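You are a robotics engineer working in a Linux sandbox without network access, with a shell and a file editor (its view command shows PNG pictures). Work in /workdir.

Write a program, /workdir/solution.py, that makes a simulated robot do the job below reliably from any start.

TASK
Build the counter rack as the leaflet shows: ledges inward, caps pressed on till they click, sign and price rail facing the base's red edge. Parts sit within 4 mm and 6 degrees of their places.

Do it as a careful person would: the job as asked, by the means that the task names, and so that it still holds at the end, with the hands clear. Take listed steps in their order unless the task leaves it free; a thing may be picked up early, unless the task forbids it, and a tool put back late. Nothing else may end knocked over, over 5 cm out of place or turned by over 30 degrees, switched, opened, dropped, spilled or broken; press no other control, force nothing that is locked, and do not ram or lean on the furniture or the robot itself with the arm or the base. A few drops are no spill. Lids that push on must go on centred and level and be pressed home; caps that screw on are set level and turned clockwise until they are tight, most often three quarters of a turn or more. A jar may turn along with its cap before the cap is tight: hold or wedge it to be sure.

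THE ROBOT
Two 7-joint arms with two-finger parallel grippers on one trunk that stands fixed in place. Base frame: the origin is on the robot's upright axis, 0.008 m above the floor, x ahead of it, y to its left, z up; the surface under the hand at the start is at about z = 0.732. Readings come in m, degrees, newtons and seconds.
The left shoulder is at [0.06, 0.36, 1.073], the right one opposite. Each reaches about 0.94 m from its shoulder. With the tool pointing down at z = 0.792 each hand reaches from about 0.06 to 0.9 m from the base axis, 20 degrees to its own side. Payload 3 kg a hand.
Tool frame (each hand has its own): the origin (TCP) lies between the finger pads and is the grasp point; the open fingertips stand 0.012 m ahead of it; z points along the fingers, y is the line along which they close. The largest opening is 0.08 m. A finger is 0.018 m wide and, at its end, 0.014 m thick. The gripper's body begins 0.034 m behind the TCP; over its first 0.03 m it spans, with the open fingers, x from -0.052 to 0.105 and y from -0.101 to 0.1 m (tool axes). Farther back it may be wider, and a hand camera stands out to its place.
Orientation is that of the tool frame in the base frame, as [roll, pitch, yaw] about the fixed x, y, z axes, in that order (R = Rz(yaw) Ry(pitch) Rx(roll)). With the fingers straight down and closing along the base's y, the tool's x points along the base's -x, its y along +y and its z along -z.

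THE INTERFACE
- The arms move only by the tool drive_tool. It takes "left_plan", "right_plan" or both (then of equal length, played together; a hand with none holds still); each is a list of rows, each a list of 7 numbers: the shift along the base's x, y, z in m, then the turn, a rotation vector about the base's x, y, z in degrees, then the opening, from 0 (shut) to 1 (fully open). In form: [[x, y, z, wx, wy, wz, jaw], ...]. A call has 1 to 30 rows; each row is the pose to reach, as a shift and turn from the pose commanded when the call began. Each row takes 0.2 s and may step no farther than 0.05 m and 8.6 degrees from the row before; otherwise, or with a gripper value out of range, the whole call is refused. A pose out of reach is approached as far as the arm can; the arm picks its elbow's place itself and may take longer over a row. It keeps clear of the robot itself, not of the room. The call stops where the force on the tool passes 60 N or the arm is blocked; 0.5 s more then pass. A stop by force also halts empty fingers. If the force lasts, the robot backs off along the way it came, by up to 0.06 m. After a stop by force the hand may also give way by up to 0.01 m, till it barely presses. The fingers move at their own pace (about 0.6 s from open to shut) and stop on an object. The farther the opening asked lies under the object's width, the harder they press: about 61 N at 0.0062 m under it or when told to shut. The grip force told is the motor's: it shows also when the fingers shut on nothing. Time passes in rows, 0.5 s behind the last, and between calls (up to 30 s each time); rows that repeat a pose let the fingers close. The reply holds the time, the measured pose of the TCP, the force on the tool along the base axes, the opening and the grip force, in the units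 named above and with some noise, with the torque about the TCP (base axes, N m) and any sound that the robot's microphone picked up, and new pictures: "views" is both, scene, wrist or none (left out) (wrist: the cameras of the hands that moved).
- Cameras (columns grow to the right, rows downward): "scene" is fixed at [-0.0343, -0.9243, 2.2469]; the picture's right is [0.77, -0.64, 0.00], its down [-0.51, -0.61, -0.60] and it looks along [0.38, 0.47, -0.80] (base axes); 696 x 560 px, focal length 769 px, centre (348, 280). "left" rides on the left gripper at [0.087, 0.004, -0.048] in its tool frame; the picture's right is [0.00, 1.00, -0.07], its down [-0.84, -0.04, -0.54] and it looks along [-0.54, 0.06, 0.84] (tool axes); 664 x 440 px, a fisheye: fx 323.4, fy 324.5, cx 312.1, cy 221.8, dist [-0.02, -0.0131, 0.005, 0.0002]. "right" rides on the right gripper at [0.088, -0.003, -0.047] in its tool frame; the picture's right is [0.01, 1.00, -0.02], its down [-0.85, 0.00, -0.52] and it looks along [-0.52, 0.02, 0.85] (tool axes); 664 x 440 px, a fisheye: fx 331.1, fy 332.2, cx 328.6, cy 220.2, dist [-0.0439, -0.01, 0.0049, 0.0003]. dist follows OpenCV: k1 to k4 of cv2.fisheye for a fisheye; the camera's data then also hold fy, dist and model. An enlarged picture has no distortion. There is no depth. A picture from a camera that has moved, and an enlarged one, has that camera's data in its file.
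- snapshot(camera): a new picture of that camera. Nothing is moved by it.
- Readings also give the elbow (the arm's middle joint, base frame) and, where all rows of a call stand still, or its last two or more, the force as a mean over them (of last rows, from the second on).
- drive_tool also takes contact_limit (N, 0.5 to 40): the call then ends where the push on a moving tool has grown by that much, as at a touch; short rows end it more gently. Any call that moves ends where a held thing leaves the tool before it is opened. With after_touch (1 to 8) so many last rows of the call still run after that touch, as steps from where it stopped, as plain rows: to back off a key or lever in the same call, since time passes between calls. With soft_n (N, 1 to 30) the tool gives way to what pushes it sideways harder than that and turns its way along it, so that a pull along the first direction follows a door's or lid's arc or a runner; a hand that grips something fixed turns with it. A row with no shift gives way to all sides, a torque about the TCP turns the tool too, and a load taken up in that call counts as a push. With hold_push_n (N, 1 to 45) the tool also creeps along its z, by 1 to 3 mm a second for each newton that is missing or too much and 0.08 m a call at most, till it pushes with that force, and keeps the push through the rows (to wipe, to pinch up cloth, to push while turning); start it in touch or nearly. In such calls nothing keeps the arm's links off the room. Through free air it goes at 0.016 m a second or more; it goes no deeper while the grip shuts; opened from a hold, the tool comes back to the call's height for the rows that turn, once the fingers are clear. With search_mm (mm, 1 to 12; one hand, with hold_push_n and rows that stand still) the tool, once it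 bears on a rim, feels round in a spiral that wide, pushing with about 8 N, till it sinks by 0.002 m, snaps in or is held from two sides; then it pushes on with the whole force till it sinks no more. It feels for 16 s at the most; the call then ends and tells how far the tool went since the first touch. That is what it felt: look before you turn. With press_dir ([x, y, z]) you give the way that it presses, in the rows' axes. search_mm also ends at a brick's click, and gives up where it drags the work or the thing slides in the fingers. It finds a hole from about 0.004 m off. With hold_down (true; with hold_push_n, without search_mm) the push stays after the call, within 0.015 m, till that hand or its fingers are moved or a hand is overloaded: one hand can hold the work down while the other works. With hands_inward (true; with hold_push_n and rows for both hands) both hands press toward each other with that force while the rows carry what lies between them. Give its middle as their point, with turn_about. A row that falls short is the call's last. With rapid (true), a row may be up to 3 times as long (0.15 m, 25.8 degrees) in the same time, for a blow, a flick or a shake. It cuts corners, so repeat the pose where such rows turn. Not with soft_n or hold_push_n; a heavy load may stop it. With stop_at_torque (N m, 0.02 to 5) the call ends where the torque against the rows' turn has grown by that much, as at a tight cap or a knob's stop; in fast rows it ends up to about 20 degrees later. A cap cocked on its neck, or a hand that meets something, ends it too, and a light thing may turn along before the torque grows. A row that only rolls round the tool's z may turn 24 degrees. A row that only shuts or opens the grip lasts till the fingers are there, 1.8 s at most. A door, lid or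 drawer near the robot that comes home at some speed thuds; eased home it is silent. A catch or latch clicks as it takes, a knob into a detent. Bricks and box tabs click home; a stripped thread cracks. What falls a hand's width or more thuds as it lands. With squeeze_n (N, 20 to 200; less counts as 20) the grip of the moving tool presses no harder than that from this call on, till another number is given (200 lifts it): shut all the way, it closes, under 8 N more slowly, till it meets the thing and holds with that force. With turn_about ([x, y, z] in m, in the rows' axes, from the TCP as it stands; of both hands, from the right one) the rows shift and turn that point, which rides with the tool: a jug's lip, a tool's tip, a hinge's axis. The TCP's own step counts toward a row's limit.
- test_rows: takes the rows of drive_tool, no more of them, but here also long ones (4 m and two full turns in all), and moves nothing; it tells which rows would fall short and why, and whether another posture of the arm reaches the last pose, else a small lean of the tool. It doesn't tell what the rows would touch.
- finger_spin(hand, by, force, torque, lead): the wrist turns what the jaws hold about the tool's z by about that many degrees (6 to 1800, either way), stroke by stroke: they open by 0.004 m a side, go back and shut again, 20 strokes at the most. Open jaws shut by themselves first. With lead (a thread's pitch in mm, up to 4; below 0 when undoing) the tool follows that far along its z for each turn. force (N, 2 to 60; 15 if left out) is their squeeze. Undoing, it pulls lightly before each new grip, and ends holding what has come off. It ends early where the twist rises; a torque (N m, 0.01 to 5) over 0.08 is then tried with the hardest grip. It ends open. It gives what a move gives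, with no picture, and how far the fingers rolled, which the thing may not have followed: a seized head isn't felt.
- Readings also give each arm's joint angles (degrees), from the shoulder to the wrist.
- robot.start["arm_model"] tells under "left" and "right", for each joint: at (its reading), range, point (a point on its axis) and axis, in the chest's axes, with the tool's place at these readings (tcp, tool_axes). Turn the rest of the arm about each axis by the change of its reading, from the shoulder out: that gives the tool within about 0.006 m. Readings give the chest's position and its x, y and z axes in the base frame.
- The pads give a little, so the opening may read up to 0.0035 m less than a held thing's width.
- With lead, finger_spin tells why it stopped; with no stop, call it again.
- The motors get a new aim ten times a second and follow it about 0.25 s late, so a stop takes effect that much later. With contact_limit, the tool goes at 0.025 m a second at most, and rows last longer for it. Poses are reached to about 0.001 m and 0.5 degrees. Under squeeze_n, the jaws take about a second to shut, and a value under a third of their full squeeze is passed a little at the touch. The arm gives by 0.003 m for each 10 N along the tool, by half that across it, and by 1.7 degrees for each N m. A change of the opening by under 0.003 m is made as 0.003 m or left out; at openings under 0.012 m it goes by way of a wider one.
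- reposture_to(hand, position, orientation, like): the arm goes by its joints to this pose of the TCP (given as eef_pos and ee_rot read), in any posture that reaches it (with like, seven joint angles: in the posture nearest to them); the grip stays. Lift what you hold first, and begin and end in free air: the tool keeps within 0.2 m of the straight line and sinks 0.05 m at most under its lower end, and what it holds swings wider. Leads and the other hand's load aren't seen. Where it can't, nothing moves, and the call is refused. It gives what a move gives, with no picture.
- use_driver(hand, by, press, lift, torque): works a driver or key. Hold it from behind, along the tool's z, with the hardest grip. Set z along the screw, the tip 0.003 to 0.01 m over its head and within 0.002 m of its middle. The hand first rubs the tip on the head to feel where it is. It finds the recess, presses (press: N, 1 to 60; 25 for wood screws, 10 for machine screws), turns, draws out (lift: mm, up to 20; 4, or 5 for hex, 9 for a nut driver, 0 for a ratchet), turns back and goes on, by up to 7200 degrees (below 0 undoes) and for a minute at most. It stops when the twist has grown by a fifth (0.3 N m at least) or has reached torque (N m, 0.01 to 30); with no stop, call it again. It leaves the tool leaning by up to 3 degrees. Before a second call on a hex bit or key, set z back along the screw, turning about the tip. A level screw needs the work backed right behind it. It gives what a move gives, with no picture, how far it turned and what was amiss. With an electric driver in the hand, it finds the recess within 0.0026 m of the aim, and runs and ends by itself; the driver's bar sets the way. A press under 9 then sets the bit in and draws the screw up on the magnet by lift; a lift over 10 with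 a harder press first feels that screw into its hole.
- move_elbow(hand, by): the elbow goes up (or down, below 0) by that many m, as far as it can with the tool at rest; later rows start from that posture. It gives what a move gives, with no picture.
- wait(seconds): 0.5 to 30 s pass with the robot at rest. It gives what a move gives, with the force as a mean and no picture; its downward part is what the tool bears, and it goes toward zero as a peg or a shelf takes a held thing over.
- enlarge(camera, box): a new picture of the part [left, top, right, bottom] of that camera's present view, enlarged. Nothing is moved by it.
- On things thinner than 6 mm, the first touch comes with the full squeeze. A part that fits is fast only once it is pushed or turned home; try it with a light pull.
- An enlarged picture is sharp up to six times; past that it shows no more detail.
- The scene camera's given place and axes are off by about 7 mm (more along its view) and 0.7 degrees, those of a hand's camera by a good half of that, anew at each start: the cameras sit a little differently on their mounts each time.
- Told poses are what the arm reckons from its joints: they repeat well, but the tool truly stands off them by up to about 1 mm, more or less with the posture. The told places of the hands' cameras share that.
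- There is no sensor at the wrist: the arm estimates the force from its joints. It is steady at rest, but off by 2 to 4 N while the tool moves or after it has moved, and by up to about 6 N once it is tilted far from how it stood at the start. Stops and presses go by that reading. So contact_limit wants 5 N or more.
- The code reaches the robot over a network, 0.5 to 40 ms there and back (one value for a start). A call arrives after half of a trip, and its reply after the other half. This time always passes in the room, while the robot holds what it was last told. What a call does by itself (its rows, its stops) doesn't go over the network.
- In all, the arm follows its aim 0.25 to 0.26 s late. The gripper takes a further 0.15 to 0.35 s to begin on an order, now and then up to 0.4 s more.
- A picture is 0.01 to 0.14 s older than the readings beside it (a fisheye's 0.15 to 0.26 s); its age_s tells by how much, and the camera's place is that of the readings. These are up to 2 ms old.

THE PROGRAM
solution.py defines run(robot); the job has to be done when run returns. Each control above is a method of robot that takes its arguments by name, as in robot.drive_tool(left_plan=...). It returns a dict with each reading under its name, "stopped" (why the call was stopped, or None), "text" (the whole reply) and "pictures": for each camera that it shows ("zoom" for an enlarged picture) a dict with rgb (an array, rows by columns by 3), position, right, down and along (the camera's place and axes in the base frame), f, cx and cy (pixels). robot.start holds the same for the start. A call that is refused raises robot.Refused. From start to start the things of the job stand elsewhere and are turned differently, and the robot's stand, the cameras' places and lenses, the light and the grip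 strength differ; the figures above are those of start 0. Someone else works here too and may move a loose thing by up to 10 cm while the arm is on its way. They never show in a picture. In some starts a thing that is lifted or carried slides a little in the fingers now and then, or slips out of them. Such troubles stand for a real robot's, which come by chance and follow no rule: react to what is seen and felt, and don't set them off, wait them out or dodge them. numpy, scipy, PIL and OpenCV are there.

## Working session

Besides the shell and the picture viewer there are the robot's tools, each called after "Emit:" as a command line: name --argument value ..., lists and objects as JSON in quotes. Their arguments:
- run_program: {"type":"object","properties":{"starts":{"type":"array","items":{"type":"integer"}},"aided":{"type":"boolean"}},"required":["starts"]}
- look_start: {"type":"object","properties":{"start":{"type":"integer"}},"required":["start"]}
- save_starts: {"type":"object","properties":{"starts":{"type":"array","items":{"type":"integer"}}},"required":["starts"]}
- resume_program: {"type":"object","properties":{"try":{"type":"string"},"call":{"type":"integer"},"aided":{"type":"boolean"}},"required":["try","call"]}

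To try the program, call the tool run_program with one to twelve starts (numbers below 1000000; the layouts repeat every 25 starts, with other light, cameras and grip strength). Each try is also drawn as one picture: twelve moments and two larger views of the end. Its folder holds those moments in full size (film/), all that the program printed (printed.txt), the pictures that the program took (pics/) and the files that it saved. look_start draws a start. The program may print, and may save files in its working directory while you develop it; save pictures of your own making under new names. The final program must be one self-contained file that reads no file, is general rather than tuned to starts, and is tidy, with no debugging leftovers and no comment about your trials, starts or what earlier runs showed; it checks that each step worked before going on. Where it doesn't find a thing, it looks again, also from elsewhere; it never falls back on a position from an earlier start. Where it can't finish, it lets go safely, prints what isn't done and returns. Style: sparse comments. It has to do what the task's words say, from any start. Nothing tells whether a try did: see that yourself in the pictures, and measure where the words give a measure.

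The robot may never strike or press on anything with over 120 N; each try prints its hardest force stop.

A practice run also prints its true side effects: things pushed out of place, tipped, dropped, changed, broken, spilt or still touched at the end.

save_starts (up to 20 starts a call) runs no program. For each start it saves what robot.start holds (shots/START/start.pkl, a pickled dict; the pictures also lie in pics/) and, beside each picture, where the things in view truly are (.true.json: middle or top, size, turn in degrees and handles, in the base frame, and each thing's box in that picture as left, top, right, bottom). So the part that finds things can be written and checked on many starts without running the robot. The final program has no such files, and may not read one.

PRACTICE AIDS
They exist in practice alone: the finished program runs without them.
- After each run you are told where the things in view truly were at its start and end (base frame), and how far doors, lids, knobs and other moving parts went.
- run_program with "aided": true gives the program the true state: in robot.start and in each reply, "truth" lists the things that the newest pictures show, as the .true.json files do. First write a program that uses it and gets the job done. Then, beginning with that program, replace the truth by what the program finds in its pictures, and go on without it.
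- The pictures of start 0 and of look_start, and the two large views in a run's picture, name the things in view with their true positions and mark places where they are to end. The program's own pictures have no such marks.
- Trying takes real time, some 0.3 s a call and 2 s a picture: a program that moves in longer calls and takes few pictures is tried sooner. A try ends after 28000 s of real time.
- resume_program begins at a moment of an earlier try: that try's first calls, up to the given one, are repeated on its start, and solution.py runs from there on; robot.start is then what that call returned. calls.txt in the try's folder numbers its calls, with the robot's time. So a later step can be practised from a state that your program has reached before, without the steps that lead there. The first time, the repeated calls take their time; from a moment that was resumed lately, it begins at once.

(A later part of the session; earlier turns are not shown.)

```bash
cd /workdir && wc -l src/*.py && ls
```

```text
   216 src/a_core.py
   350 src/b_fit.py
   206 src/c_find.py
   109 src/c_fine.py
   140 src/c_hunt.py
   254 src/d_arm.py
   279 src/e_plan.py
   112 src/f_rack.py
   258 src/g_cell.py
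   300 src/h_handle.py
   282 src/j_job.py
  2506 total
data
dev
mk.sh
mont.py
pics
runs
shots
solution.py
src
start0
```

```bash
cd /workdir && cat src/j_job.py
```

```text
# ---------------------------------------------------------------- the job

PATIENCE = 50


def footprint(points):
    return cv2.convexHull(np.float32(points[:, :2] / MM))


def cross(a, b):
    return cv2.intersectConvexConvex(a, b)[0] > 0


class Job(Fitter):
    def __init__(self, robot):
        super().__init__(robot)
        self.sited, self.doubtful, self.cleared = False, False, set()

    @property
    def dear(self):
        """The cost from which a change of grip is better than going straight to the seat."""
        return 9 + MISSED * sum(len(arm.misses) for arm in self.arms)

    def strays(self):
        """The loose things that have tumbled or lie on the rack, the topmost first."""
        base = footprint(self.rack.base.corners)
        found = [thing for thing in self.loose if tilt_of(thing.pose) > 8 or cross(footprint(thing.corners), base)]
        return sorted(found, key=lambda thing: -thing.centre[2])

    def covers_others(self, thing):
        return any(cross(footprint(thing.corners), footprint(other.corners))
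                   for other in [self.rack.base, *self.loose] if other is not thing)

    def places_aside(self, arm, thing, hold):
        for rest in sorted(thing.kind.resting_poses(), key=lambda T: -T[2, :3] @ thing.pose[2, :3])[:3]:
            yield from self.handy_places(arm, thing, hold, rest[:3, :3])

    def set_down_somewhere(self, arm, places):
        """Sets the held thing down at the first of the places that it has a way to; False if there is none."""
        room, tried = self.room(), []
        for place in places:
            if all(np.any(np.greater(apart(place, other), (0.03, 20))) for other in tried):
                if room.route(arm, arm.aim, raised(place, 0.04) @ inv(arm.grip)):
                    self.set_down(arm, place)
                    return True
                tried.append(place)
            if len(tried) > 12:
                break
        return False

    def take_away(self, thing):
        """Takes a thing that is in the way, if a hand can and has room to put it aside."""
        for arm in self.arms[::1 if thing.kind in (BOARD, RAIL, SIGN) else -1]:
            _, grasp = best_grasp(self.source(arm, thing, all_grasps(thing)))
            if grasp and next(self.places_aside(arm, thing, grasp), None) is not None:
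                self.take(arm, thing, grasp)
                self.cleared.add(thing)
                return True
        return False

    def remoteness(self, centre):
        """What it costs the hands to build the rack there."""
        return sum((max(0, np.linalg.norm((centre - arm.shoulder)[:2]) - easy) / 0.02) ** 2
                   for arm, easy in zip(self.arms, (0.72, 0.685)))

    def plan_site(self):
        """Where to slide the base so that both hands reach it: its poses on the way and the ground it covers."""
        base, best = self.rack.base, (np.inf,)
        outline = base.world(box(0.103, 0.148, 0.0))
        others = [(thing.kind, footprint(thing.corners)) for thing in self.besides(*self.rack.things)]
        for x, y, bent in itertools.product(np.arange(0.56, 0.75, 0.005), np.arange(-0.12, 0.15, 0.005), (0, 1)):
            move = np.append((x, y) - base.pose[:2, 3], 0)
            cost = self.remoteness(base.pose[:3, 3] + move) + np.linalg.norm(move) + 2 * abs(move[1]) + 0.1 * bent
            if cost < best[0] and self.bench.margin(outline + move).min() > 0:
                moves = [0 * move, move * (1, 1 - bent, 1), move]
                ground = [np.vstack([base.corners + a, outline + b]) for a, b in zip(moves, moves[1:])]
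                cost += sum({LONG: 1, SHORT: 1, CAP: 0.7, BOARD: 3}.get(kind, np.inf) for kind, hull in others
                            if any(cross(hull, footprint(points)) for points in ground))
                if cost < best[0]:
                    best = cost, [pose(at=m) @ base.pose for m in moves], ground
        if best[0] == np.inf:
            raise Trouble("the base can't be brought within reach")
        return best[1:]

    def slide_base(self, way):
        base, room = self.rack.base, self.room(*self.rack.things)
        for arm in self.arms:
            grasps = [grasp for grasp in grasps_for(BASE, self.scale) if arm.side * base.pose[1, :3] @ grasp.tool[:3, 3] > 0]
            _, grasp = best_grasp(self.source(arm, base, grasps), Station(room, arm, grasps, carrying(grasps, way)))
            if grasp:
                self.seize(arm, base, grasp)
        stops = [raised(way[0], 4 * MM), *(raised(T, 4 * MM) for T in way[1:]), way[-1]]
        moves = filled_in([way[0], *stops], 7 * MM) @ inv(way[0])
        holders = [arm for arm in self.arms if not arm.jaw]
        base.lost = True
        if not holders or drive_arms(self.robot, {arm: moves @ arm.aim for arm in holders}):
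            raise Trouble("the base does not slide")
        base.lost = False
        for thing in self.rack.things:
            thing.pose = moves[-1] @ thing.pose
        for arm in holders:
            arm.let_go()
            arm.go(raised(arm.aim, 0.04))
            arm.lookout = None
        self.check_rack(2)

    def prepare_site(self):
        """Clears the base's way and the space round it, and then slides it within reach of both hands."""
        base = self.rack.base
        way, ground = self.plan_site()
        self.planned = finished_rack(base.moved(way[-1])).things[:-2]
        self.reserved = [self.planned[0].world(box(0.11, 0.17, 0.0)), *ground]
        print('base',base.pose[:2,3],[T[:2,3] for T in way[1:]],round(self.remoteness(way[-1][:3,3]),1))
        for thing in self.strays() + sorted(self.loose, key=lambda thing: (-thing.radius, thing.centre[1])):
            in_way = any(cross(footprint(thing.corners), footprint(points)) for points in ground)
            if (in_way or self.shut_in(thing)) and self.take_away(thing):
                return
            if in_way:
                raise Trouble(f"a {thing.kind.name} can't be cleared out of the base's way")
        self.slide_base(way)
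        self.sited, self.reserved = apart(base.pose, way[-1])[0] < 0.012, self.reserved[:1]

    def shut_in(self, thing):
        """Whether the finished rack would stand too close to the thing to take it."""
        if np.linalg.norm(thing.centre - self.planned[0].centre) > 0.35 or thing.kind is POST:
            return False
        arm, grasps = self.nearer_arm(thing.centre), all_grasps(thing)
        built_in = [self.rack.base, *(post for post in self.things if post.kind is POST)]
        free, hemmed = (best_grasp(self.source(arm, thing, grasps, self.room(*built_in, parts=parts)))[0]
                        for parts in ([], self.planned))
        return hemmed > free + (20 if thing in self.cleared else 2.5)

    def fetch(self, seats):
        """Takes the next part, after any that has strayed or is about to be shut in."""
        kind = seats[0].kind
        due = [thing for thing in self.loose if thing.kind is kind]
        if kind is POST and any(self.shut_in(thing) and self.take_away(thing) for thing in self.loose):
            return
        for thing in self.strays():
            if thing in due and (plan := self.choose([thing], seats)):
                break
            if self.covers_others(thing) and self.take_away(thing):
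                return
        else:
            plan = self.choose(due, seats)
        if plan:
            arm, thing, grasp, seats = plan
            self.take(arm, thing, grasp)
            self.deliver(arm, seats)
        elif not any(self.tug(thing) for thing in due):
            raise Trouble(f"no hand can take a {kind.name}")

    def choose(self, things, seats):
        """Which part to take, and how: arm, thing, grasp and the seats that it is meant for."""
        plans, grasps = {}, all_grasps(things[0]) if len(things) == 1 else grasps_for(seats[0].kind, self.scale)
        for arm in self.arms:
            sources = [self.source(arm, thing, grasps) for thing in things]
            for target, seat, _ in self.targets(arm, grasps, seats):
                for i, source in enumerate(sources):
                    cost, grasp = best_grasp(target, source)
                    if cost < plans.get((i, seats.index(seat)), [np.inf])[0]:
                        plans[i, seats.index(seat)] = cost, arm, things[i], grasp, [seat]
        costs = [[plans.get((i, j), [99])[0] for j in range(len(seats))] for i in range(len(things))]
        print('   costs',np.round(costs,1).tolist())
        chosen = [plans[pair] for pair in zip(*linear_sum_assignment(costs)) if pair in plans and plans[pair][0] < self.dear]
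        if chosen:
            return min(chosen, key=lambda plan: np.linalg.norm(plan[2].centre - plan[1].shoulder))[1:]
        plans = [(*self.plan_detour(arm, thing, seats), seats) for arm in self.arms for thing in things]
        cost, *plan = min(plans, key=first)
        return plan if cost < np.inf else None

    def plan_detour(self, arm, thing, seats):
        """Cost and way to take a thing that has to change its grip before it can be mounted."""
        best = np.inf, arm, thing, None
        source = self.source(arm, thing, all_grasps(thing))
        for _ in range(25):
            cost, grasp = best_grasp(source)
            if cost >= best[0]:
                break
            cost += 0 if from_above(grasp) else min(self.plan_passing(arm, grasp, seats)[0], 30)
            best = min(best, (cost, arm, thing, grasp), key=first)
            source.shun(hover(thing, grasp, 0), np.inf)
        return best

    def deliver(self, arm, seats):
        """Mounts the held thing, or changes the grip on it, or puts it aside if it isn't due."""
        thing = arm.held
        if self.sited and seats and thing.kind is seats[0].kind:
            cost, seat, symmetry = min(((best_grasp(target)[0], seat, symmetry) for target, seat, symmetry
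                                        in self.targets(arm, [arm.hold], seats, 1.2 * MM)), key=first)
            if cost < np.inf and arm.balks < 2:
                return self.mount(arm, seat, symmetry)
            if from_above(arm.hold) and self.set_down_somewhere(arm, self.places_to_regrip(arm, seats)):
                return
            if self.pass_over(arm, seats):
                return
        if not self.set_down_somewhere(arm, self.places_aside(arm, thing, arm.hold)):
            raise Trouble(f"there is no room to put a {thing.kind.name} down")

    def places_to_regrip(self, arm, seats):
        """Places to stand the held thing on, from which a hand can take it straight to a seat."""
        thing, grasps = arm.held, grasps_for(arm.held.kind, self.scale)
        targets = [target for taker in self.arms for target, _, _ in self.targets(taker, grasps, seats)]
        targets, tried = [target for target in targets if best_grasp(target)[1]], []
        for place in self.handy_places(arm, thing, arm.hold, np.eye(3), (0.06, 0.035, 0.021)):
            if all(np.any(np.greater(apart(place, other), (0.03, 40))) for other in tried):
                tried.append(place)
                stood = thing.moved(place)
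                sources = {taker: self.source(taker, stood, grasps, self.room(parts=[stood])) for taker in self.arms}
                if any(best_grasp(target, sources[target.arm])[0] < min(best_grasp(target)[0] + 2, self.dear - 0.5)
                       for target in targets):
                    yield place

    def step(self):
        """Does what the state of the work calls for next."""
        holder = next((arm for arm in self.arms if arm.held), None)
        for arm in self.arms:
            if not arm.held and not arm.jaw:
                arm.let_go()
        if not self.palette:
            self.survey()
        elif self.lost:
            self.search(max(self.lost, key=lambda thing: thing.radius))
        elif self.doubtful:
            self.check_rack(4 if self.rack.things[1:] else 2)
            self.doubtful = False
            if self.sited and not self.rack.things[1:]:
                self.sited = apart(self.rack.base.pose, self.planned[0].pose)[0] < 0.015
        elif holder:
            self.deliver(holder, self.rack.open_seats())
        elif not self.sited:
            self.prepare_site()
        else:
            self.fetch(self.rack.open_seats())

    def build(self):
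        """Works till the rack is complete and looked over, or till it makes no more headway."""
        headway, patience = 0, PATIENCE
        while patience > 0:
            patience -= 1
            try:
                if not self.palette or self.rack.open_seats() or self.lost:
                    self.step()
                else:
                    self.check_rack(4)
                    if self.rack.sign.tilt < 5:
                        return True
                    self.straighten(self.rack.sign)
            except Exception as trouble:
                print(f"Setback: {trouble}")
                if not isinstance(trouble,Trouble): print(__import__('traceback').format_exc()[-900:])
                self.doubtful, patience = bool(self.palette), patience - 2
            if self.rack and len(self.rack.things) + self.sited > headway:
                headway, patience = len(self.rack.things) + self.sited, PATIENCE
                for arm in self.arms:
                    arm.misses.clear()
        return False

    def withdraw(self):
        for arm in sorted(self.arms, key=lambda arm: not arm.held):
            try:
                if arm.held:
                    self.deliver(arm, [])
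                elif not arm.jaw:
                    arm.let_go()
                self.park(arm)
            except (Trouble, self.robot.Refused) as trouble:
                print(f"Setback: {trouble}")


def run(robot):
    job = Job(robot)
    done = job.build()
    job.withdraw()
    if done:
        print("The rack is built.")
    elif job.rack:
        print("Not done:", ", ".join(seat.name for seat in job.rack.seats if not seat.thing) or "the last check")
    else:
        print("Not done: the whole rack, as its parts were not found")
```

```bash
cd /workdir && cat src/h_handle.py src/e_plan.py
```

```text
# ---------------------------------------------------------------- handling

class Fitter(Cell):
    """Takes, passes, sets down and mounts parts."""

    def __init__(self, robot):
        super().__init__(robot)
        self.reserved, self.planned = [], []

    def source(self, arm, thing, grasps, room=None):
        tools = [[hover(thing, grasp, by) for by in (0.04, 0)] for grasp in grasps]
        return Station(room or self.room(), arm, grasps, tools)

    def targets(self, arm, grasps, seats, leeway=0.0):
        room = self.room()
        return [(Station(room, arm, grasps, carrying(grasps, seat.way(symmetry)), leeway), seat, symmetry)
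                for seat in seats for symmetry in seat.kind.symmetries]

    def seize(self, arm, thing, grasp):
        """Shuts the fingers on the thing, after a last look at it."""
        expected = thing.pose
        with arm.attempt(hover(thing, grasp, 0)):
            self.travel(arm, hover(thing, grasp, 0.04))
            if not self.confirm([self.glance(arm, thing.corners)], thing):
                thing.lost = True
                raise Trouble(f"a {thing.kind.name} is not where it was")
            if np.any(np.greater(apart(thing.pose, expected), (6 * MM, 6))):
                raise Trouble(f"a {thing.kind.name} stands otherwise than it seemed")
            roomy = self.room().finger_gap(hover(thing, grasp, 2 * MM), opening(grasp.width, True)) > 2.9 * MM
            arm.jaw = opening(grasp.width, roomy)
            arm.go(hover(thing, grasp, 0.024))
            arm.trim(0.7 * MM)
            if arm.reaches(hover(thing, grasp, 0), 5 * MM):
                arm.set_jaw(0.0)
                print('   width %.1f %.1f'%(arm.width*1e3,grasp.width*1e3))
                if max(MM, 0.6 * grasp.width - 3 * MM) < arm.width < grasp.width + 4.5 * MM:
                    return
                arm.set_jaw(opening(max(grasp.width, arm.width)))
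            thing.lost = True
            arm.go(hover(thing, grasp, 0.04))
            raise Trouble(f"the fingers missed a {thing.kind.name}")

    def take(self, arm, thing, grasp):
        print('take',thing.kind.name,arm.hand,thing.centre,round(tilt_of(thing.pose)),grasp.tool[:3,3]*1e3,grasp.tool[:3,2])
        self.seize(arm, thing, grasp)
        thing.taken_from = thing.pose
        lift = (hover(thing, grasp, 0.035) - hover(thing, grasp, 0))[:3, 3]
        arm.take_hold(thing, grasp)
        # A leaning grip swings the thing's foot aside, and its stand with it: bring both back first.
        swung = (thing.pose - thing.taken_from)[:3, 3] * (1, 1, 0)
        if np.linalg.norm(swung) > 3 * MM:
            arm.go(pose(at=-swung) @ arm.aim, step=5 * MM)
        arm.go(pose(at=lift) @ arm.aim, step=8 * MM)
        if tilt_of(thing.taken_from) > 8:
            self.check_grip(arm, [self.glance(arm, thing.corners)], rolled=True)

    def tug(self, thing):
        """Pinches a thing that no hand can take squarely, and draws it a little way toward open bench."""
        arm, grasps, room = self.nearer_arm(thing.centre), skewed_grasps(thing), self.room(thing)
        source, toward = self.source(arm, thing, grasps), arm.shoulder + 0.62 * EX - thing.centre
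        for move in sorted((0.05 * turn(EZ, yaw)[:3, 0] for yaw in range(0, 360, 15)), key=lambda move: -move @ toward):
            way = filled_in([raised(thing.pose, 2 * MM), pose(at=move + 2 * MM * EZ) @ thing.pose], 4 * MM)
            gaps = [room.gap(thing.moved(T)) for T in way]
            if min(gaps) < min(gaps[0] - 0.5 * MM, 2 * MM) or self.bench.margin(thing.centre + move) < 0.02:
                continue
            _, grasp = best_grasp(source, Station(room, arm, grasps, carrying(grasps, way[[0, -1]])))
            if grasp:
                print('tug',thing.kind.name,move,grasp.cost)
                self.seize(arm, thing, grasp)
                thing.pose, thing.lost = pose(at=move) @ thing.pose, True
                arm.reaches(pose(at=move + MM * EZ) @ arm.aim)
                arm.let_go()
                arm.go(raised(arm.aim, 0.04), step=0.012)
                return True
        return False

    def check_grip(self, arm, views, rolled=False):
        """Measures how the thing sits between the fingers; True if it has slid."""
        thing, tool, others = arm.held, arm.pose, self.besides(arm.held)
        play, corners = 0.4 * len(views) ** 2, thing.corners
        worth, best = best_fit(views, [thing.moved(thing.pose)], (play, 0.25, play, 0.25, play, 0.25), others, 2.5 * MM, tool)
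        each=[support([view], [best], others) for view in views]
        if min(each) < 0.8:
            guesses = [thing.moved(tool @ shift(x * MM, 0, z * MM) @ turn(EY, pitch) @ arm.grip)
                       for x, z, pitch in itertools.product((-6, 0, 6), (0, 5), range(-15, 16, 5))]
            if rolled:
                guesses += [thing.turned(thing.kind.length, roll) for roll in range(-60, 61, 15)]
            play = 3 if rolled else 0.25
            slid_worth, slid = best_fit(views, guesses, (4, play, 4, 2 * play, 4, play), others, 4 * MM, tool)
            if slid_worth > worth + 0.1:
                print('   slid',round(worth,2),round(slid_worth,2))
                worth, best = slid_worth, slid
        D=inv(tool)@best.pose@inv(arm.grip);print('   grip %.2f'%worth,np.array(each),D[:3,3]*1e3,np.degrees(rotvec(D[:3,:3])))
        if worth > CLEAR:
            arm.grip, thing.pose = inv(tool) @ best.pose, best.pose
        return np.abs(thing.corners - corners).max() > 2 * MM

    def line_up(self, arm):
        """Measures the rack against the hand, and returns the pictures."""
        near, far = self.watch(arm, np.vstack([self.rack.corners, arm.held.corners]))
        before=self.rack.base.pose;aim=far.pose
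        worth = self.rack.track([near], self.things, 2.5 * MM)
        self.rack.register(far, self.things)
        print('   track %.2f %.2f'%(worth,support([far],self.rack.things[:5],self.things)),(self.rack.base.pose-before)[:2,3]*1e3,round(apart(self.rack.base.pose,before)[1],2),round(apart(aim,far.pose)[1],2))
        if max(worth, support([far], self.rack.things[:5], self.things)) < CLEAR:
            raise Trouble("the rack has moved")
        self.rack.take_up_play([near, far], self.things)
        return [near, far]

    def advance(self, arm, seat, symmetry, k, passed):
        """Lines the held thing up and brings it along one leg of the seat's way."""
        beside, between = (k == n and seat.steps[1][0] > 0 for n in (1, 2))
        for nudge in (0, 1.5, -1.5) if beside else (0, 0):
            views = self.line_up(arm)
            if not between and self.check_grip(arm, views) and beside:
                # Down here the posts hide too much of a beam to tell how it has slid.
                arm.go(passed[0])
                self.check_grip(arm, self.line_up(arm))
            (tools,) = carrying([arm.hold], seat.way(shift(x=nudge * MM) @ symmetry))
            if not best_grasp(Station(self.room(), arm, [arm.hold], [tools], (1.5 + abs(nudge) + between) * MM))[1]:
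                raise Trouble(f"the {seat.name} has shifted in the fingers")
            arm.go(tools[k])
            arm.trim(0.4 * MM if beside else 0.6 * MM)
            passed[k:] = [tools[k]]
            arrived = arm.reaches(tools[k + 1]) or print('   touch',k,nudge,arm.force,(arm.pose-tools[k+1])[:3,3]*1e3) or arm.reaches(tools[k + 1])
            D=inv(seat.way(symmetry)[k+1])@arm.held.pose;print('   leg',k,D[:3,3]*1e3,np.degrees(rotvec(D[:3,:3])),arm.force)
            if arrived:
                arm.grip = arm.grip @ shift(x=-nudge * MM)
                return
            arm.go(tools[k], step=0.012)
        raise Trouble(f"the {seat.name} does not go in")

    def press_home(self, arm):
        """Presses down, harder and harder, till a click is heard."""
        top = arm.aim
        while not arm.heard_click and arm.force[2] < 48 and (top - arm.pose)[2, 3] < 5 * MM and apart(top, arm.aim)[0] < 0.04:
            if arm.drive([raised(arm.aim, -2.5 * MM)]):
                break
        print('   pressed',arm.heard_click,arm.force,(top-arm.pose)[2,3]*1e3)
        arm.go(top, step=6 * MM)
        return arm.heard_click

    def press_with_tips(self, arm, cap):
        tool = pose(arm.aim[:3, :3], cap.frame(z=16)[:3, 3]) @ shift(z=-12 * MM)
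        arm.set_jaw(0.0)
        arm.go(raised(tool, 0.012))
        arm.reaches(tool, 2 * MM)
        self.press_home(arm)
        arm.go(raised(tool, 0.04))
        arm.open_wide()

    def mount(self, arm, seat, symmetry):
        thing, passed = arm.held, []
        print('mount',seat.name,arm.hand)
        (tools,) = carrying([arm.hold], seat.way(symmetry))
        with arm.attempt(tools[-1]):
            self.travel(arm, tools[0])
            arm.heard = ""
            try:
                for k in range(len(tools) - 1):
                    self.advance(arm, seat, symmetry, k, passed)
                if thing.kind is CAP:
                    self.press_home(arm)
                arm.let_go()
                seat.thing, thing.pose = thing, seat.place() @ symmetry
            finally:
                arm.go(*passed[::-1], step=0.012)
        if thing.kind is CAP and not arm.heard_click:
            self.press_with_tips(arm, thing)
        seat.clicked = arm.heard_click
        near, far = self.watch(arm, self.rack.corners)
        self.rack.register(far, self.things)
        if not self.check_seat([near, far], seat):
            raise Trouble(f"the {seat.name} may not sit right")

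    def straighten(self, seat):
        """Pushes a sign that has tipped forward on its beam back with one finger, and lets it settle slowly."""
        grasps, room = square_grasps(seat.kind, self.scale), self.room(seat.thing)
        way = [seat.place() @ shift(0, y * MM, z * MM) for y, z in ((0, 45), (0, 0), (13.5, 0), (5.5, 0))]
        _, grasp, arm = min(((*best_grasp(Station(room, arm, grasps, carrying(grasps, way), MM)), arm)
                             for arm in self.arms), key=first)
        if not grasp:
            raise Trouble(f"no hand reaches the {seat.name}")
        ((above, around, pushed, eased),) = carrying([grasp], way)
        print('straighten',arm.hand,grasp.tool[:3,3]*1e3)
        with arm.attempt(eased):
            arm.jaw = grasp.width + 16 * MM
            self.travel(arm, above)
            arm.trim()
            if arm.reaches(around):
                arm.reaches(pushed, MM)
                arm.go(eased, step=0.3 * MM)
            arm.go(around, above, step=6 * MM)

    def meeting_spots(self):
        """Points in the air over the bench for passing things, each with a cost."""
        base, spots = self.rack.base, []
        for x, y, z in itertools.product((0.56, 0.64), (-0.24, -0.12, 0, 0.12, 0.24), (0.2, 0.33)):
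            spot = np.array([x, y, self.bench.level + z])
            over_rack = np.all(np.abs(base.local(spot)[:2]) < (0.14, 0.19))
            if self.bench.margin(spot) > 0.05 and (z > 0.3 or not over_rack):
                spots.append((spot, over_rack + z))
        return spots

    def plan_passing(self, giver, hold, seats):
        """Cost, the other hand's grasp and where they can meet; a grasp that can mount the thing comes first."""
        taker = self.other(giver)
        grasps = square_grasps(seats[0].kind, self.scale)
        meeting = Meeting(self.meeting_spots(), giver, hold, taker, grasps)
        cost, grasp = min((best_grasp(target, meeting) for target, _, _ in self.targets(taker, grasps, seats)), key=first)
        if not grasp:
            cost, grasp = best_grasp(meeting)
            cost += 10
        return cost, grasp, meeting

    def pass_over(self, giver, seats):
        """Passes the held thing to the other hand; False if the hands have no way to meet."""
        taker, thing, room = self.other(giver), giver.held, self.room()
        _, grasp, meeting = self.plan_passing(giver, giver.hold, seats)
        for _, place in meeting.ranked(grasp) if grasp else []:
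            tools = place @ inv(giver.grip), place @ grasp.tool
            if (room.arm_gap(giver, tools[0]) >= AMPLE and room.arm_gap(taker, tools[1]) >= AMPLE
                    and Room(giver.limbs(tools[0])).hand_gap(taker, tools[1]) >= AMPLE
                    and Room(taker.limbs(tools[1])).hand_gap(giver, tools[0]) >= AMPLE):
                break
        else:
            return False
        print('pass',place[:3,3],tools[0][:3,2],tools[1][:3,2],grasp.tool[:3,3]*1e3)
        self.park(taker)
        self.follow(giver, tools[0])
        taker.jaw = opening(grasp.width, True)
        self.follow(taker, tools[1] @ shift(z=-0.05))
        self.check_grip(giver, self.look_together(giver, thing.corners), rolled=True)
        tool = thing.pose @ grasp.tool
        taker.go(tool @ shift(z=-0.03))
        taker.trim()
        if taker.reaches(tool):
            taker.set_jaw(0.0)
        print('   width %.1f %.1f'%(taker.width*1e3,grasp.width*1e3),taker.force)
        leaver = taker
        if not taker.jaw and abs(taker.width - grasp.width) < 3 * MM:
            taker.take_hold(thing, grasp)
            leaver = giver
        leaver.let_go()
        leaver.go(leaver.aim @ shift(z=-0.05), step=0.012)
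        self.park(leaver)
        if leaver is taker:
            raise Trouble(f"the other hand missed the {thing.kind.name}")
        return True

    def free_places(self, thing, attitude, clearance):
        """Poses for the thing on bare bench, those close to other things and to the thing itself first."""
        chart = Chart(*IN_REACH, 2 * MM)
        free = np.ones(chart.shape, np.uint8)
        for points in [*self.reserved, *(other.corners for other in self.besides(thing))]:
            cv2.fillConvexPoly(free, cv2.convexHull(np.int32(chart.pixel(points).round())), 0)
        space = ndimage.distance_transform_edt(np.pad(free, 1))[1:-1, 1:-1] * chart.step
        space = np.float32(np.minimum(space, self.bench.margin(chart.xy)))
        spots, places, costs = chart.xy[::4, ::4], [], []
        spots = spots[space[::4, ::4] >= min(clearance, space[::4, ::4].max())]
        for yaw in range(0, 360, 15):
            T = turn(EZ, yaw) @ pose(attitude)
            outline = thing.moved(T).world(np.vstack([thing.kind.skin[::25], thing.kind.corners]))
            gaps = sample(space, chart.pixel(spots[:, None] + outline[:, :2]))
            cost = 6 * gaps.mean(1) + np.linalg.norm(spots - thing.pose[:2, 3], axis=1) + 3e-4 * apart(T, thing.pose)[1]
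            cost += 0.5 * ramp(self.bench.margin(spots), 0.09, 0.02) ** 2
            places += [pose(T[:3, :3], (*spot, self.bench.level - outline[:, 2].min())) for spot in spots[gaps.min(1) > clearance]]
            costs += list(cost[gaps.min(1) > clearance])
        return np.reshape(places, (-1, 4, 4))[np.argsort(costs)]

    def handy_places(self, arm, thing, hold, attitude, clearances=(0.021,)):
        """The free places where the hand can set the thing down, and take it again once the rack stands."""
< truncated lines 275-279 >
...m(places[:, :2, 3] - arm.shoulder[:2], axis=1)
            easy = np.flatnonzero((reach < 0.77) & (arm.strain(tools[:, 1]) < 0.9))
            if len(easy):
                bare = Station(Room([], self.bench), arm, [hold], tools[easy[:1]], 2 * MM).crowding(0)
                for k in sorted(easy[::len(easy) // 3000 + 1], key=lambda k: reach[k] > 0.7) if bare < np.inf else []:
                    if best_grasp(Station(room, arm, [hold], tools[[k]], 2 * MM * (bare > 0)))[0] < hold.cost + bare + 3:
                        yield places[k]

    def set_down(self, arm, place):
        thing = arm.held
        print('set down',thing.kind.name,place[:2,3],round(tilt_of(place)))
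        with arm.attempt(place @ inv(arm.grip)):
            self.travel(arm, raised(place, 0.04) @ inv(arm.grip))
        self.check_grip(arm, [self.glance(arm, thing.corners)])
        arm.reaches(raised(place, 6 * MM) @ inv(arm.grip), 5 * MM)
        arm.reaches(raised(place, -0.5 * MM) @ inv(arm.grip), 2 * MM)
        arm.let_go()
        arm.go(raised(arm.aim, 0.04), step=0.012)
        thing.pose = place
        if not self.confirm([self.glance(arm, thing.corners)], thing):
            thing.lost = True
            raise Trouble(f"a {thing.kind.name} did not stay as it was set down")


# ---------------------------------------------------------------- planning

AMPLE = 25 * MM
MISSED = 3


class Bench:
    """The top's height, and its sides as rows of outward normal and distance."""

    def __init__(self, level, sides):
        self.level, self.sides = level, np.array(sides)

    def margin(self, points):
        """How far inside the top's edges the points are."""
        return (self.sides[:, 2] - points[..., :2] @ self.sides[:, :2].T).min(-1)


class Room:
    """What a hand and its load have to keep clear of."""

    def __init__(self, things, bench=None):
        cloud = np.concatenate([[-EZ], *(thing.world(thing.kind.skin) for thing in things)])
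        self.cloud, self.bench = np.ascontiguousarray(cloud[np.argsort(cloud[:, 2])].T), bench

    def near(self, corners, margin=AMPLE):
        low, high = corners.min(0) - margin, corners.max(0) + margin
        x, y, _ = above = self.cloud[:, np.searchsorted(self.cloud[2], low[2]):]
        return above[:, (x > low[0]) & (x < high[0]) & (y > low[1]) & (y < high[1])].T

    def gap(self, thing):
        corners = thing.corners
        points = self.near(corners)
        nearest = thing.kind.gaps(thing.local(points)).min() if len(points) else AMPLE
        return min(nearest, corners[:, 2].min() - self.bench.level if self.bench else AMPLE, AMPLE)

    def finger_gap(self, tool, width):
        return min(map(self.gap, fingers(tool, width)))

    def hand_gap(self, arm, tool):
        return min(map(self.gap, [Thing(arm.body, tool), *arm.limbs(tool)]))

    def arm_gap(self, arm, tool):
        """The least gap of the arm and its load; the bench's edge counts as a wall for the load's middle."""
        gap = min(self.hand_gap(arm, tool), self.finger_gap(tool, max(arm.jaw, arm.width)))
        if arm.held:
            load = arm.held.moved(tool @ arm.grip)
            gap = min(gap, self.gap(load), max(self.bench.margin(load.centre), 0) + 7 * MM)
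        return gap

    def route(self, arm, start, goal):
        """Corner poses of a short, clear way to the goal, or None."""
        ends = [(T, self.arm_gap(arm, T) - 1.5 * MM) for T in (start, goal)]
        limit = max(1.0, *arm.strain([start, goal]) + 0.02)
        nodes = [start, goal]
        for T, up in itertools.product((start, goal), (0, 0.04, 0.08, 0.12, 0.17, 0.23, 0.3)):
            inward = unit((arm.shoulder - T[:3, 3]) * (1, 1, 0))
            if not up or T[2, 3] + up < self.bench.level + 0.46:
                nodes += [pose(turn(np.cross(EZ, inward), lean)[:3, :3] @ T[:3, :3], T[:3, 3] + up * EZ + back * inward)
                          for back, lean in ((0, 0), (0.05, 0), (0.14, 0), (0, 25))[not up:]]
        nodes = np.array(nodes)
        marks = np.hstack([nodes[:, :3, 3], 0.2 * nodes[:, :3, 2]])

        @functools.cache
        def clear(i, j, margin):
            poses = arm.between(nodes[i], nodes[j], 0.015, 5)
            return arm.strain(poses).max() <= limit and all(
                self.arm_gap(arm, T) >= min(margin, *(gap + 10 * margin * apart(T, end)[0] for end, gap in ends))
                for T in poses[::3] + poses[1::3] + poses[2::3])

        for margin in (20 * MM, 6 * MM, min(6 * MM, *(gap for _, gap in ends))):
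            free = [k < 2 or clear(k, k, margin) for k in range(len(nodes))]
            lengths = np.where(np.outer(free, free), np.linalg.norm(marks[:, None] - marks, axis=2) + 0.02, 0)
            while (before := dijkstra(lengths, indices=0, return_predecessors=True)[1])[1] >= 0:
                legs = [(before[1], 1)]
                while legs[0][0]:
                    legs.insert(0, (before[legs[0][0]], legs[0][0]))
                blocked = next((leg for leg in legs if not clear(*leg, margin)), None)
                if not blocked:
                    return [nodes[j] for _, j in legs]
                lengths[blocked] = 0
        return None


# tool: where the tool goes, in the thing's frame. grip: the thing in the tool's frame once the pads have squared it.
Grasp = namedtuple("Grasp", "tool grip width cost")


@functools.cache
def grasps_for(kind, scale):
    grasps = []

    def add(x, y, z, yaws, width, pitches, cost=0.0, roll=0):
        for yaw, pitch in itertools.product(yaws, pitches):
            at = np.array([x, y, z]) * MM * scale
            tool, squared = (tool_pose(at, yaw, pitch, k) @ shift(z=-7 * MM) for k in (roll, 0))
            beyond_view = apply(inv(squared), kind.corners * scale)[:, 0].max() > 0.082
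            grasps.append(Grasp(tool, inv(squared), width * MM * scale,
                                cost + abs(x + y) / 80 + (abs(pitch) + 3 * abs(roll)) / 40 + 1.5 * beyond_view))

    if kind in (LONG, SHORT):
        spots = range(-96, 97, 12) if kind is LONG else (0, *(side * x for x in range(16, 50, 3) for side in (-1, 1)))
        for x, (z, cost) in itertools.product(spots, ((14, 0), (19, 0.4), (22, 1), (24, 2))):
            add(x, 0, z, (0, 180), 5, range(-30, 31, 10 if kind is LONG else 5), cost)
        for x, roll in itertools.product(np.linspace(-0.8, 0.8, 9) * kind.high[0] / MM, (-24, -16, -8, 8, 16, 24)):
            add(x, 0, 21, (0, 180), 5, range(-30, 31, 10), 2, roll)
    elif kind is POST:
        for z, cost in ((160, 0), (163, 0.3)):
            add(0, 0, z, QUARTERS, 18, range(-45, 46, 5), cost)
        for z in (25, 85):
            add(0, 0, z, QUARTERS, 18, (-120, -90, 90, 120), 8)
    elif kind is BOARD:
        for y in (-20, 0, 20):
            add(0, y, 22, (90, 270), 12, range(-30, 31, 10))
    elif kind is CAP:
        for z, cost in ((8.5, 0), (11, 0.3)):
            add(0, 0, z, QUARTERS, 23.2, range(-50, 51, 5), cost)
    elif kind is BASE:
        for i, j in CORNERS:
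            add(70 * i, 115 * j, 27, [-90 * j], 26.6, range(-20, 11, 10))
    else:
        middle, size = (k(kind.pieces[0], axis=0) / MM for k in (np.mean, np.ptp))
        top = middle[2] + size[2] / 2
        for x, roll in itertools.product(range(-70, 71, 14), range(-24, 25, 4)):
            for depth, cost in ((3, 0), (0.5, 1.5)) if roll or kind is RAIL else [(10, 0)]:
                add(x, middle[1], top - depth, (0, 180), size[1], range(-30, 31, 10), cost, roll)
    return grasps


def square_grasps(kind, scale):
    return [grasp for grasp in grasps_for(kind, scale) if np.allclose(grasp.tool, inv(grasp.grip))]


def lying_grasps(thing):
    """Grasps from above, across a thing that lies in any way."""
    spans, axes, grasps = np.ptp(thing.kind.pieces[0], axis=0), thing.pose[:3, :3].T, []
    for axis in axes[(spans > 0.6 * spans.max()) & (np.abs(axes[:, 2]) < 0.9)]:
        level = unit(np.cross(EZ, axis))
        own = max([*axes, *-axes], key=lambda other: other @ level)
        for across in [level] if own @ level > 0.995 else [level, own]:
            frame = inv(thing.pose) @ pose(np.column_stack([axis, across, np.cross(axis, across)]), thing.centre)
            pieces = [apply(inv(frame), piece * thing.scale) for piece in thing.kind.pieces]
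            for x, lift in itertools.product(np.arange(-8, 9) * 12 * MM, (1.1 * MM, 6.2 * MM, 9 * MM)):
                near = [piece for piece in pieces if piece[:, 0].min() - 0.014 < x < piece[:, 0].max() + 0.014]
                if abs(x) > spans.max() * thing.scale / 2 - 5 * MM:
                    continue
                tips = np.concatenate(near)[:, 2].min() + lift
                _, y, z = np.concatenate([piece for piece in near if piece[:, 2].max() > tips - MM] or near).T
                bite, width = min(z[y < y.min() + MM].max(), z[y > y.max() - MM].max()) - tips, np.ptp(y)
                for yaw, pitch in itertools.product((0, 180), range(-45, 46, 15)):
                    cos, sin = np.abs(turn(EZ, pitch)[:2, 0])
                    at = x, y.min() + width / 2, tips + (5 * cos + 9 * sin) * MM
                    tool = frame @ tool_pose(at, yaw, pitch) @ shift(z=-7 * MM)
                    cost = abs(x) / 0.08 + 2 * sin + (own @ across < 0.98) + crowding(bite - 2 * MM * sin, 1.5 * MM, 9 * MM)
                    if cost < np.inf and width < 0.074:
                        grasps.append(Grasp(tool, inv(tool), width, cost))
    return grasps


def all_grasps(thing):
    return grasps_for(thing.kind, thing.scale) + (lying_grasps(thing) if tilt_of(thing.pose) > 8 else [])


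def skewed_grasps(thing):
    """Grasps that meet the thing's faces at an angle, for where the hand has no room for a square one."""
    skews = [(turn(thing.pose[2, :3], skew)[:3, :3], abs(skew)) for skew in (-45, -30, -15, 15, 30, 45)]
    return [Grasp(tool := pose(R @ grasp.tool[:3, :3], grasp.tool[:3, 3]), inv(tool),
                  grasp.width + 0.35 * MM * skew, grasp.cost + skew / 30)
            for grasp in all_grasps(thing) for R, skew in skews]


def from_above(grasp):
    """Whether a hand with this grasp can stand the thing upright."""
    return grasp.grip[2, 2] < -0.6 and abs(grasp.grip[1, 2]) < 0.4


def hover(thing, grasp, by):
    """The tool's pose so far above a grasp, in line with the faces that it grips."""
    across = thing.pose[:3, :3] @ grasp.grip[1, :3]
    return pose(at=by * unit(EZ - across[2] * across)) @ thing.pose @ grasp.tool


def opening(width, wide=False):
    return min(width + (13 if wide else 8) * MM, 0.08)


def crowding(gap, least, enough):
    """What a gap costs: nothing if it is enough, and no end under the least."""
    return np.inf if gap < least else 3 * max(0, (enough - gap) / (enough - least)) ** 2


def filled_in(way, step=12 * MM):
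    """Poses all along a way that doesn't turn."""
    return np.concatenate([np.linspace(A, B, int(apart(A, B)[0] / step) + 2) for A, B in zip(way, way[1:])])


def carrying(grasps, way):
    """For each grasp, the tool's poses that bring the thing along a way."""
    return np.array(way)[None] @ inv([grasp.grip for grasp in grasps])[:, None]


class Station:
    """The tool's way to a place for each grasp, and what each grasp costs there."""

    def __init__(self, room, arm, grasps, tools, leeway=0.0):
        self.room, self.arm, self.grasps, self.tools, self.leeway = room, arm, grasps, np.array(tools), leeway
        strain = arm.strain(self.tools).reshape(len(grasps), -1).max(1)
        self.effort = np.where(strain < 0.95 + 30 * leeway, 2 * strain ** 3, np.inf)
        for miss in arm.misses:
            self.shun(miss, MISSED)
        self.crowding = functools.cache(self.crowding)

    def shun(self, tool, cost):
        """Adds a cost to the grasps that end near this pose."""
        self.effort[np.all(np.abs(self.tools[:, -1] - tool) < (0.2, 0.2, 0.2, 0.015), axis=(1, 2))] += cost

    def crowding(self, k):
        hand, tips = self.room.hand_gap(self.arm, self.tools[k, -1]), AMPLE
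        for tool in filled_in(self.tools[k, ::-1]):
            hand = min(hand, self.room.gap(Thing(self.arm.body, tool)))
            tips = min(tips, self.room.finger_gap(tool, opening(self.grasps[k].width)))
            cost = crowding(hand + self.leeway, 1.5 * MM, 8 * MM) + crowding(tips + self.leeway, 0.8 * MM, 3 * MM)
            if cost == np.inf:
                break
        return cost


class Meeting:
    """Where one hand can pass its load to the other, and what each of the taker's grasps costs there."""

    ATTITUDES = Rotation.random(1200, random_state=1).as_matrix()

    def __init__(self, spots, giver, hold, taker, grasps):
        self.giver, self.hold, self.taker, self.grasps = giver, hold, taker, grasps
        self.effort, self.hand = np.zeros(len(grasps)), Room(giver.hand_parts(inv(hold.grip), opening(hold.width)))
        places = np.array([pose(R) for R in self.ATTITUDES])
        places = np.concatenate([pose(at=spot) @ places for spot, _ in spots])
        cost = np.repeat([cost for _, cost in spots], len(self.ATTITUDES)) + self.unease(giver, places @ inv(hold.grip))
        self.places, self.cost = places[cost < np.inf], cost[cost < np.inf]
        self.crowding = functools.cache(self.crowding)

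    @staticmethod
    def unease(arm, tools):
        strain, (_, sideways, upward) = arm.strain(tools), tools[:, :3, 2].T
        return np.where((strain < 0.5) & (upward < 0.15), strain + (1 + upward) ** 2 + 0.5 * (1 + arm.side * sideways), np.inf)

    def ranked(self, grasp):
        cost = self.cost + self.unease(self.taker, self.places @ inv(grasp.grip))
        return [(cost[n], self.places[n]) for n in np.argsort(cost)[:150] if cost[n] < np.inf]

    def crowding(self, k):
        grasp = self.grasps[k]
        taken = Room(self.taker.hand_parts(inv(grasp.grip), grasp.width))
        gaps = []
        for (room, arm, hold), back in itertools.product(((self.hand, self.taker, grasp), (taken, self.giver, self.hold)),
                                                         (0, 0.015, 0.03, 0.05)):
            gaps.append([room.gap(part) for part in arm.hand_parts(inv(hold.grip) @ shift(z=-back), opening(hold.width))])
            hand, *tips = np.min(gaps, axis=0)
            cost = crowding(hand, 12 * MM, AMPLE) + crowding(min(tips), 1.5 * MM, 20 * MM)
            if cost == np.inf:
                return cost
        return cost + min([cost for cost, _ in self.ranked(grasp)], default=np.inf)


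def best_grasp(*stations):
    """Cost and the grasp that serves all the stations best; None if no grasp does."""
    grasps = stations[0].grasps
    floor = sum(station.effort for station in stations) + [grasp.cost for grasp in grasps]
    best = np.inf, None
    for k in np.argsort(floor):
        cost = floor[k]
        if cost >= best[0]:
            break
        for station in stations:
            cost += station.crowding(k) if cost < best[0] else 0
        if cost < best[0]:
            best = cost, grasps[k]
    return best
```

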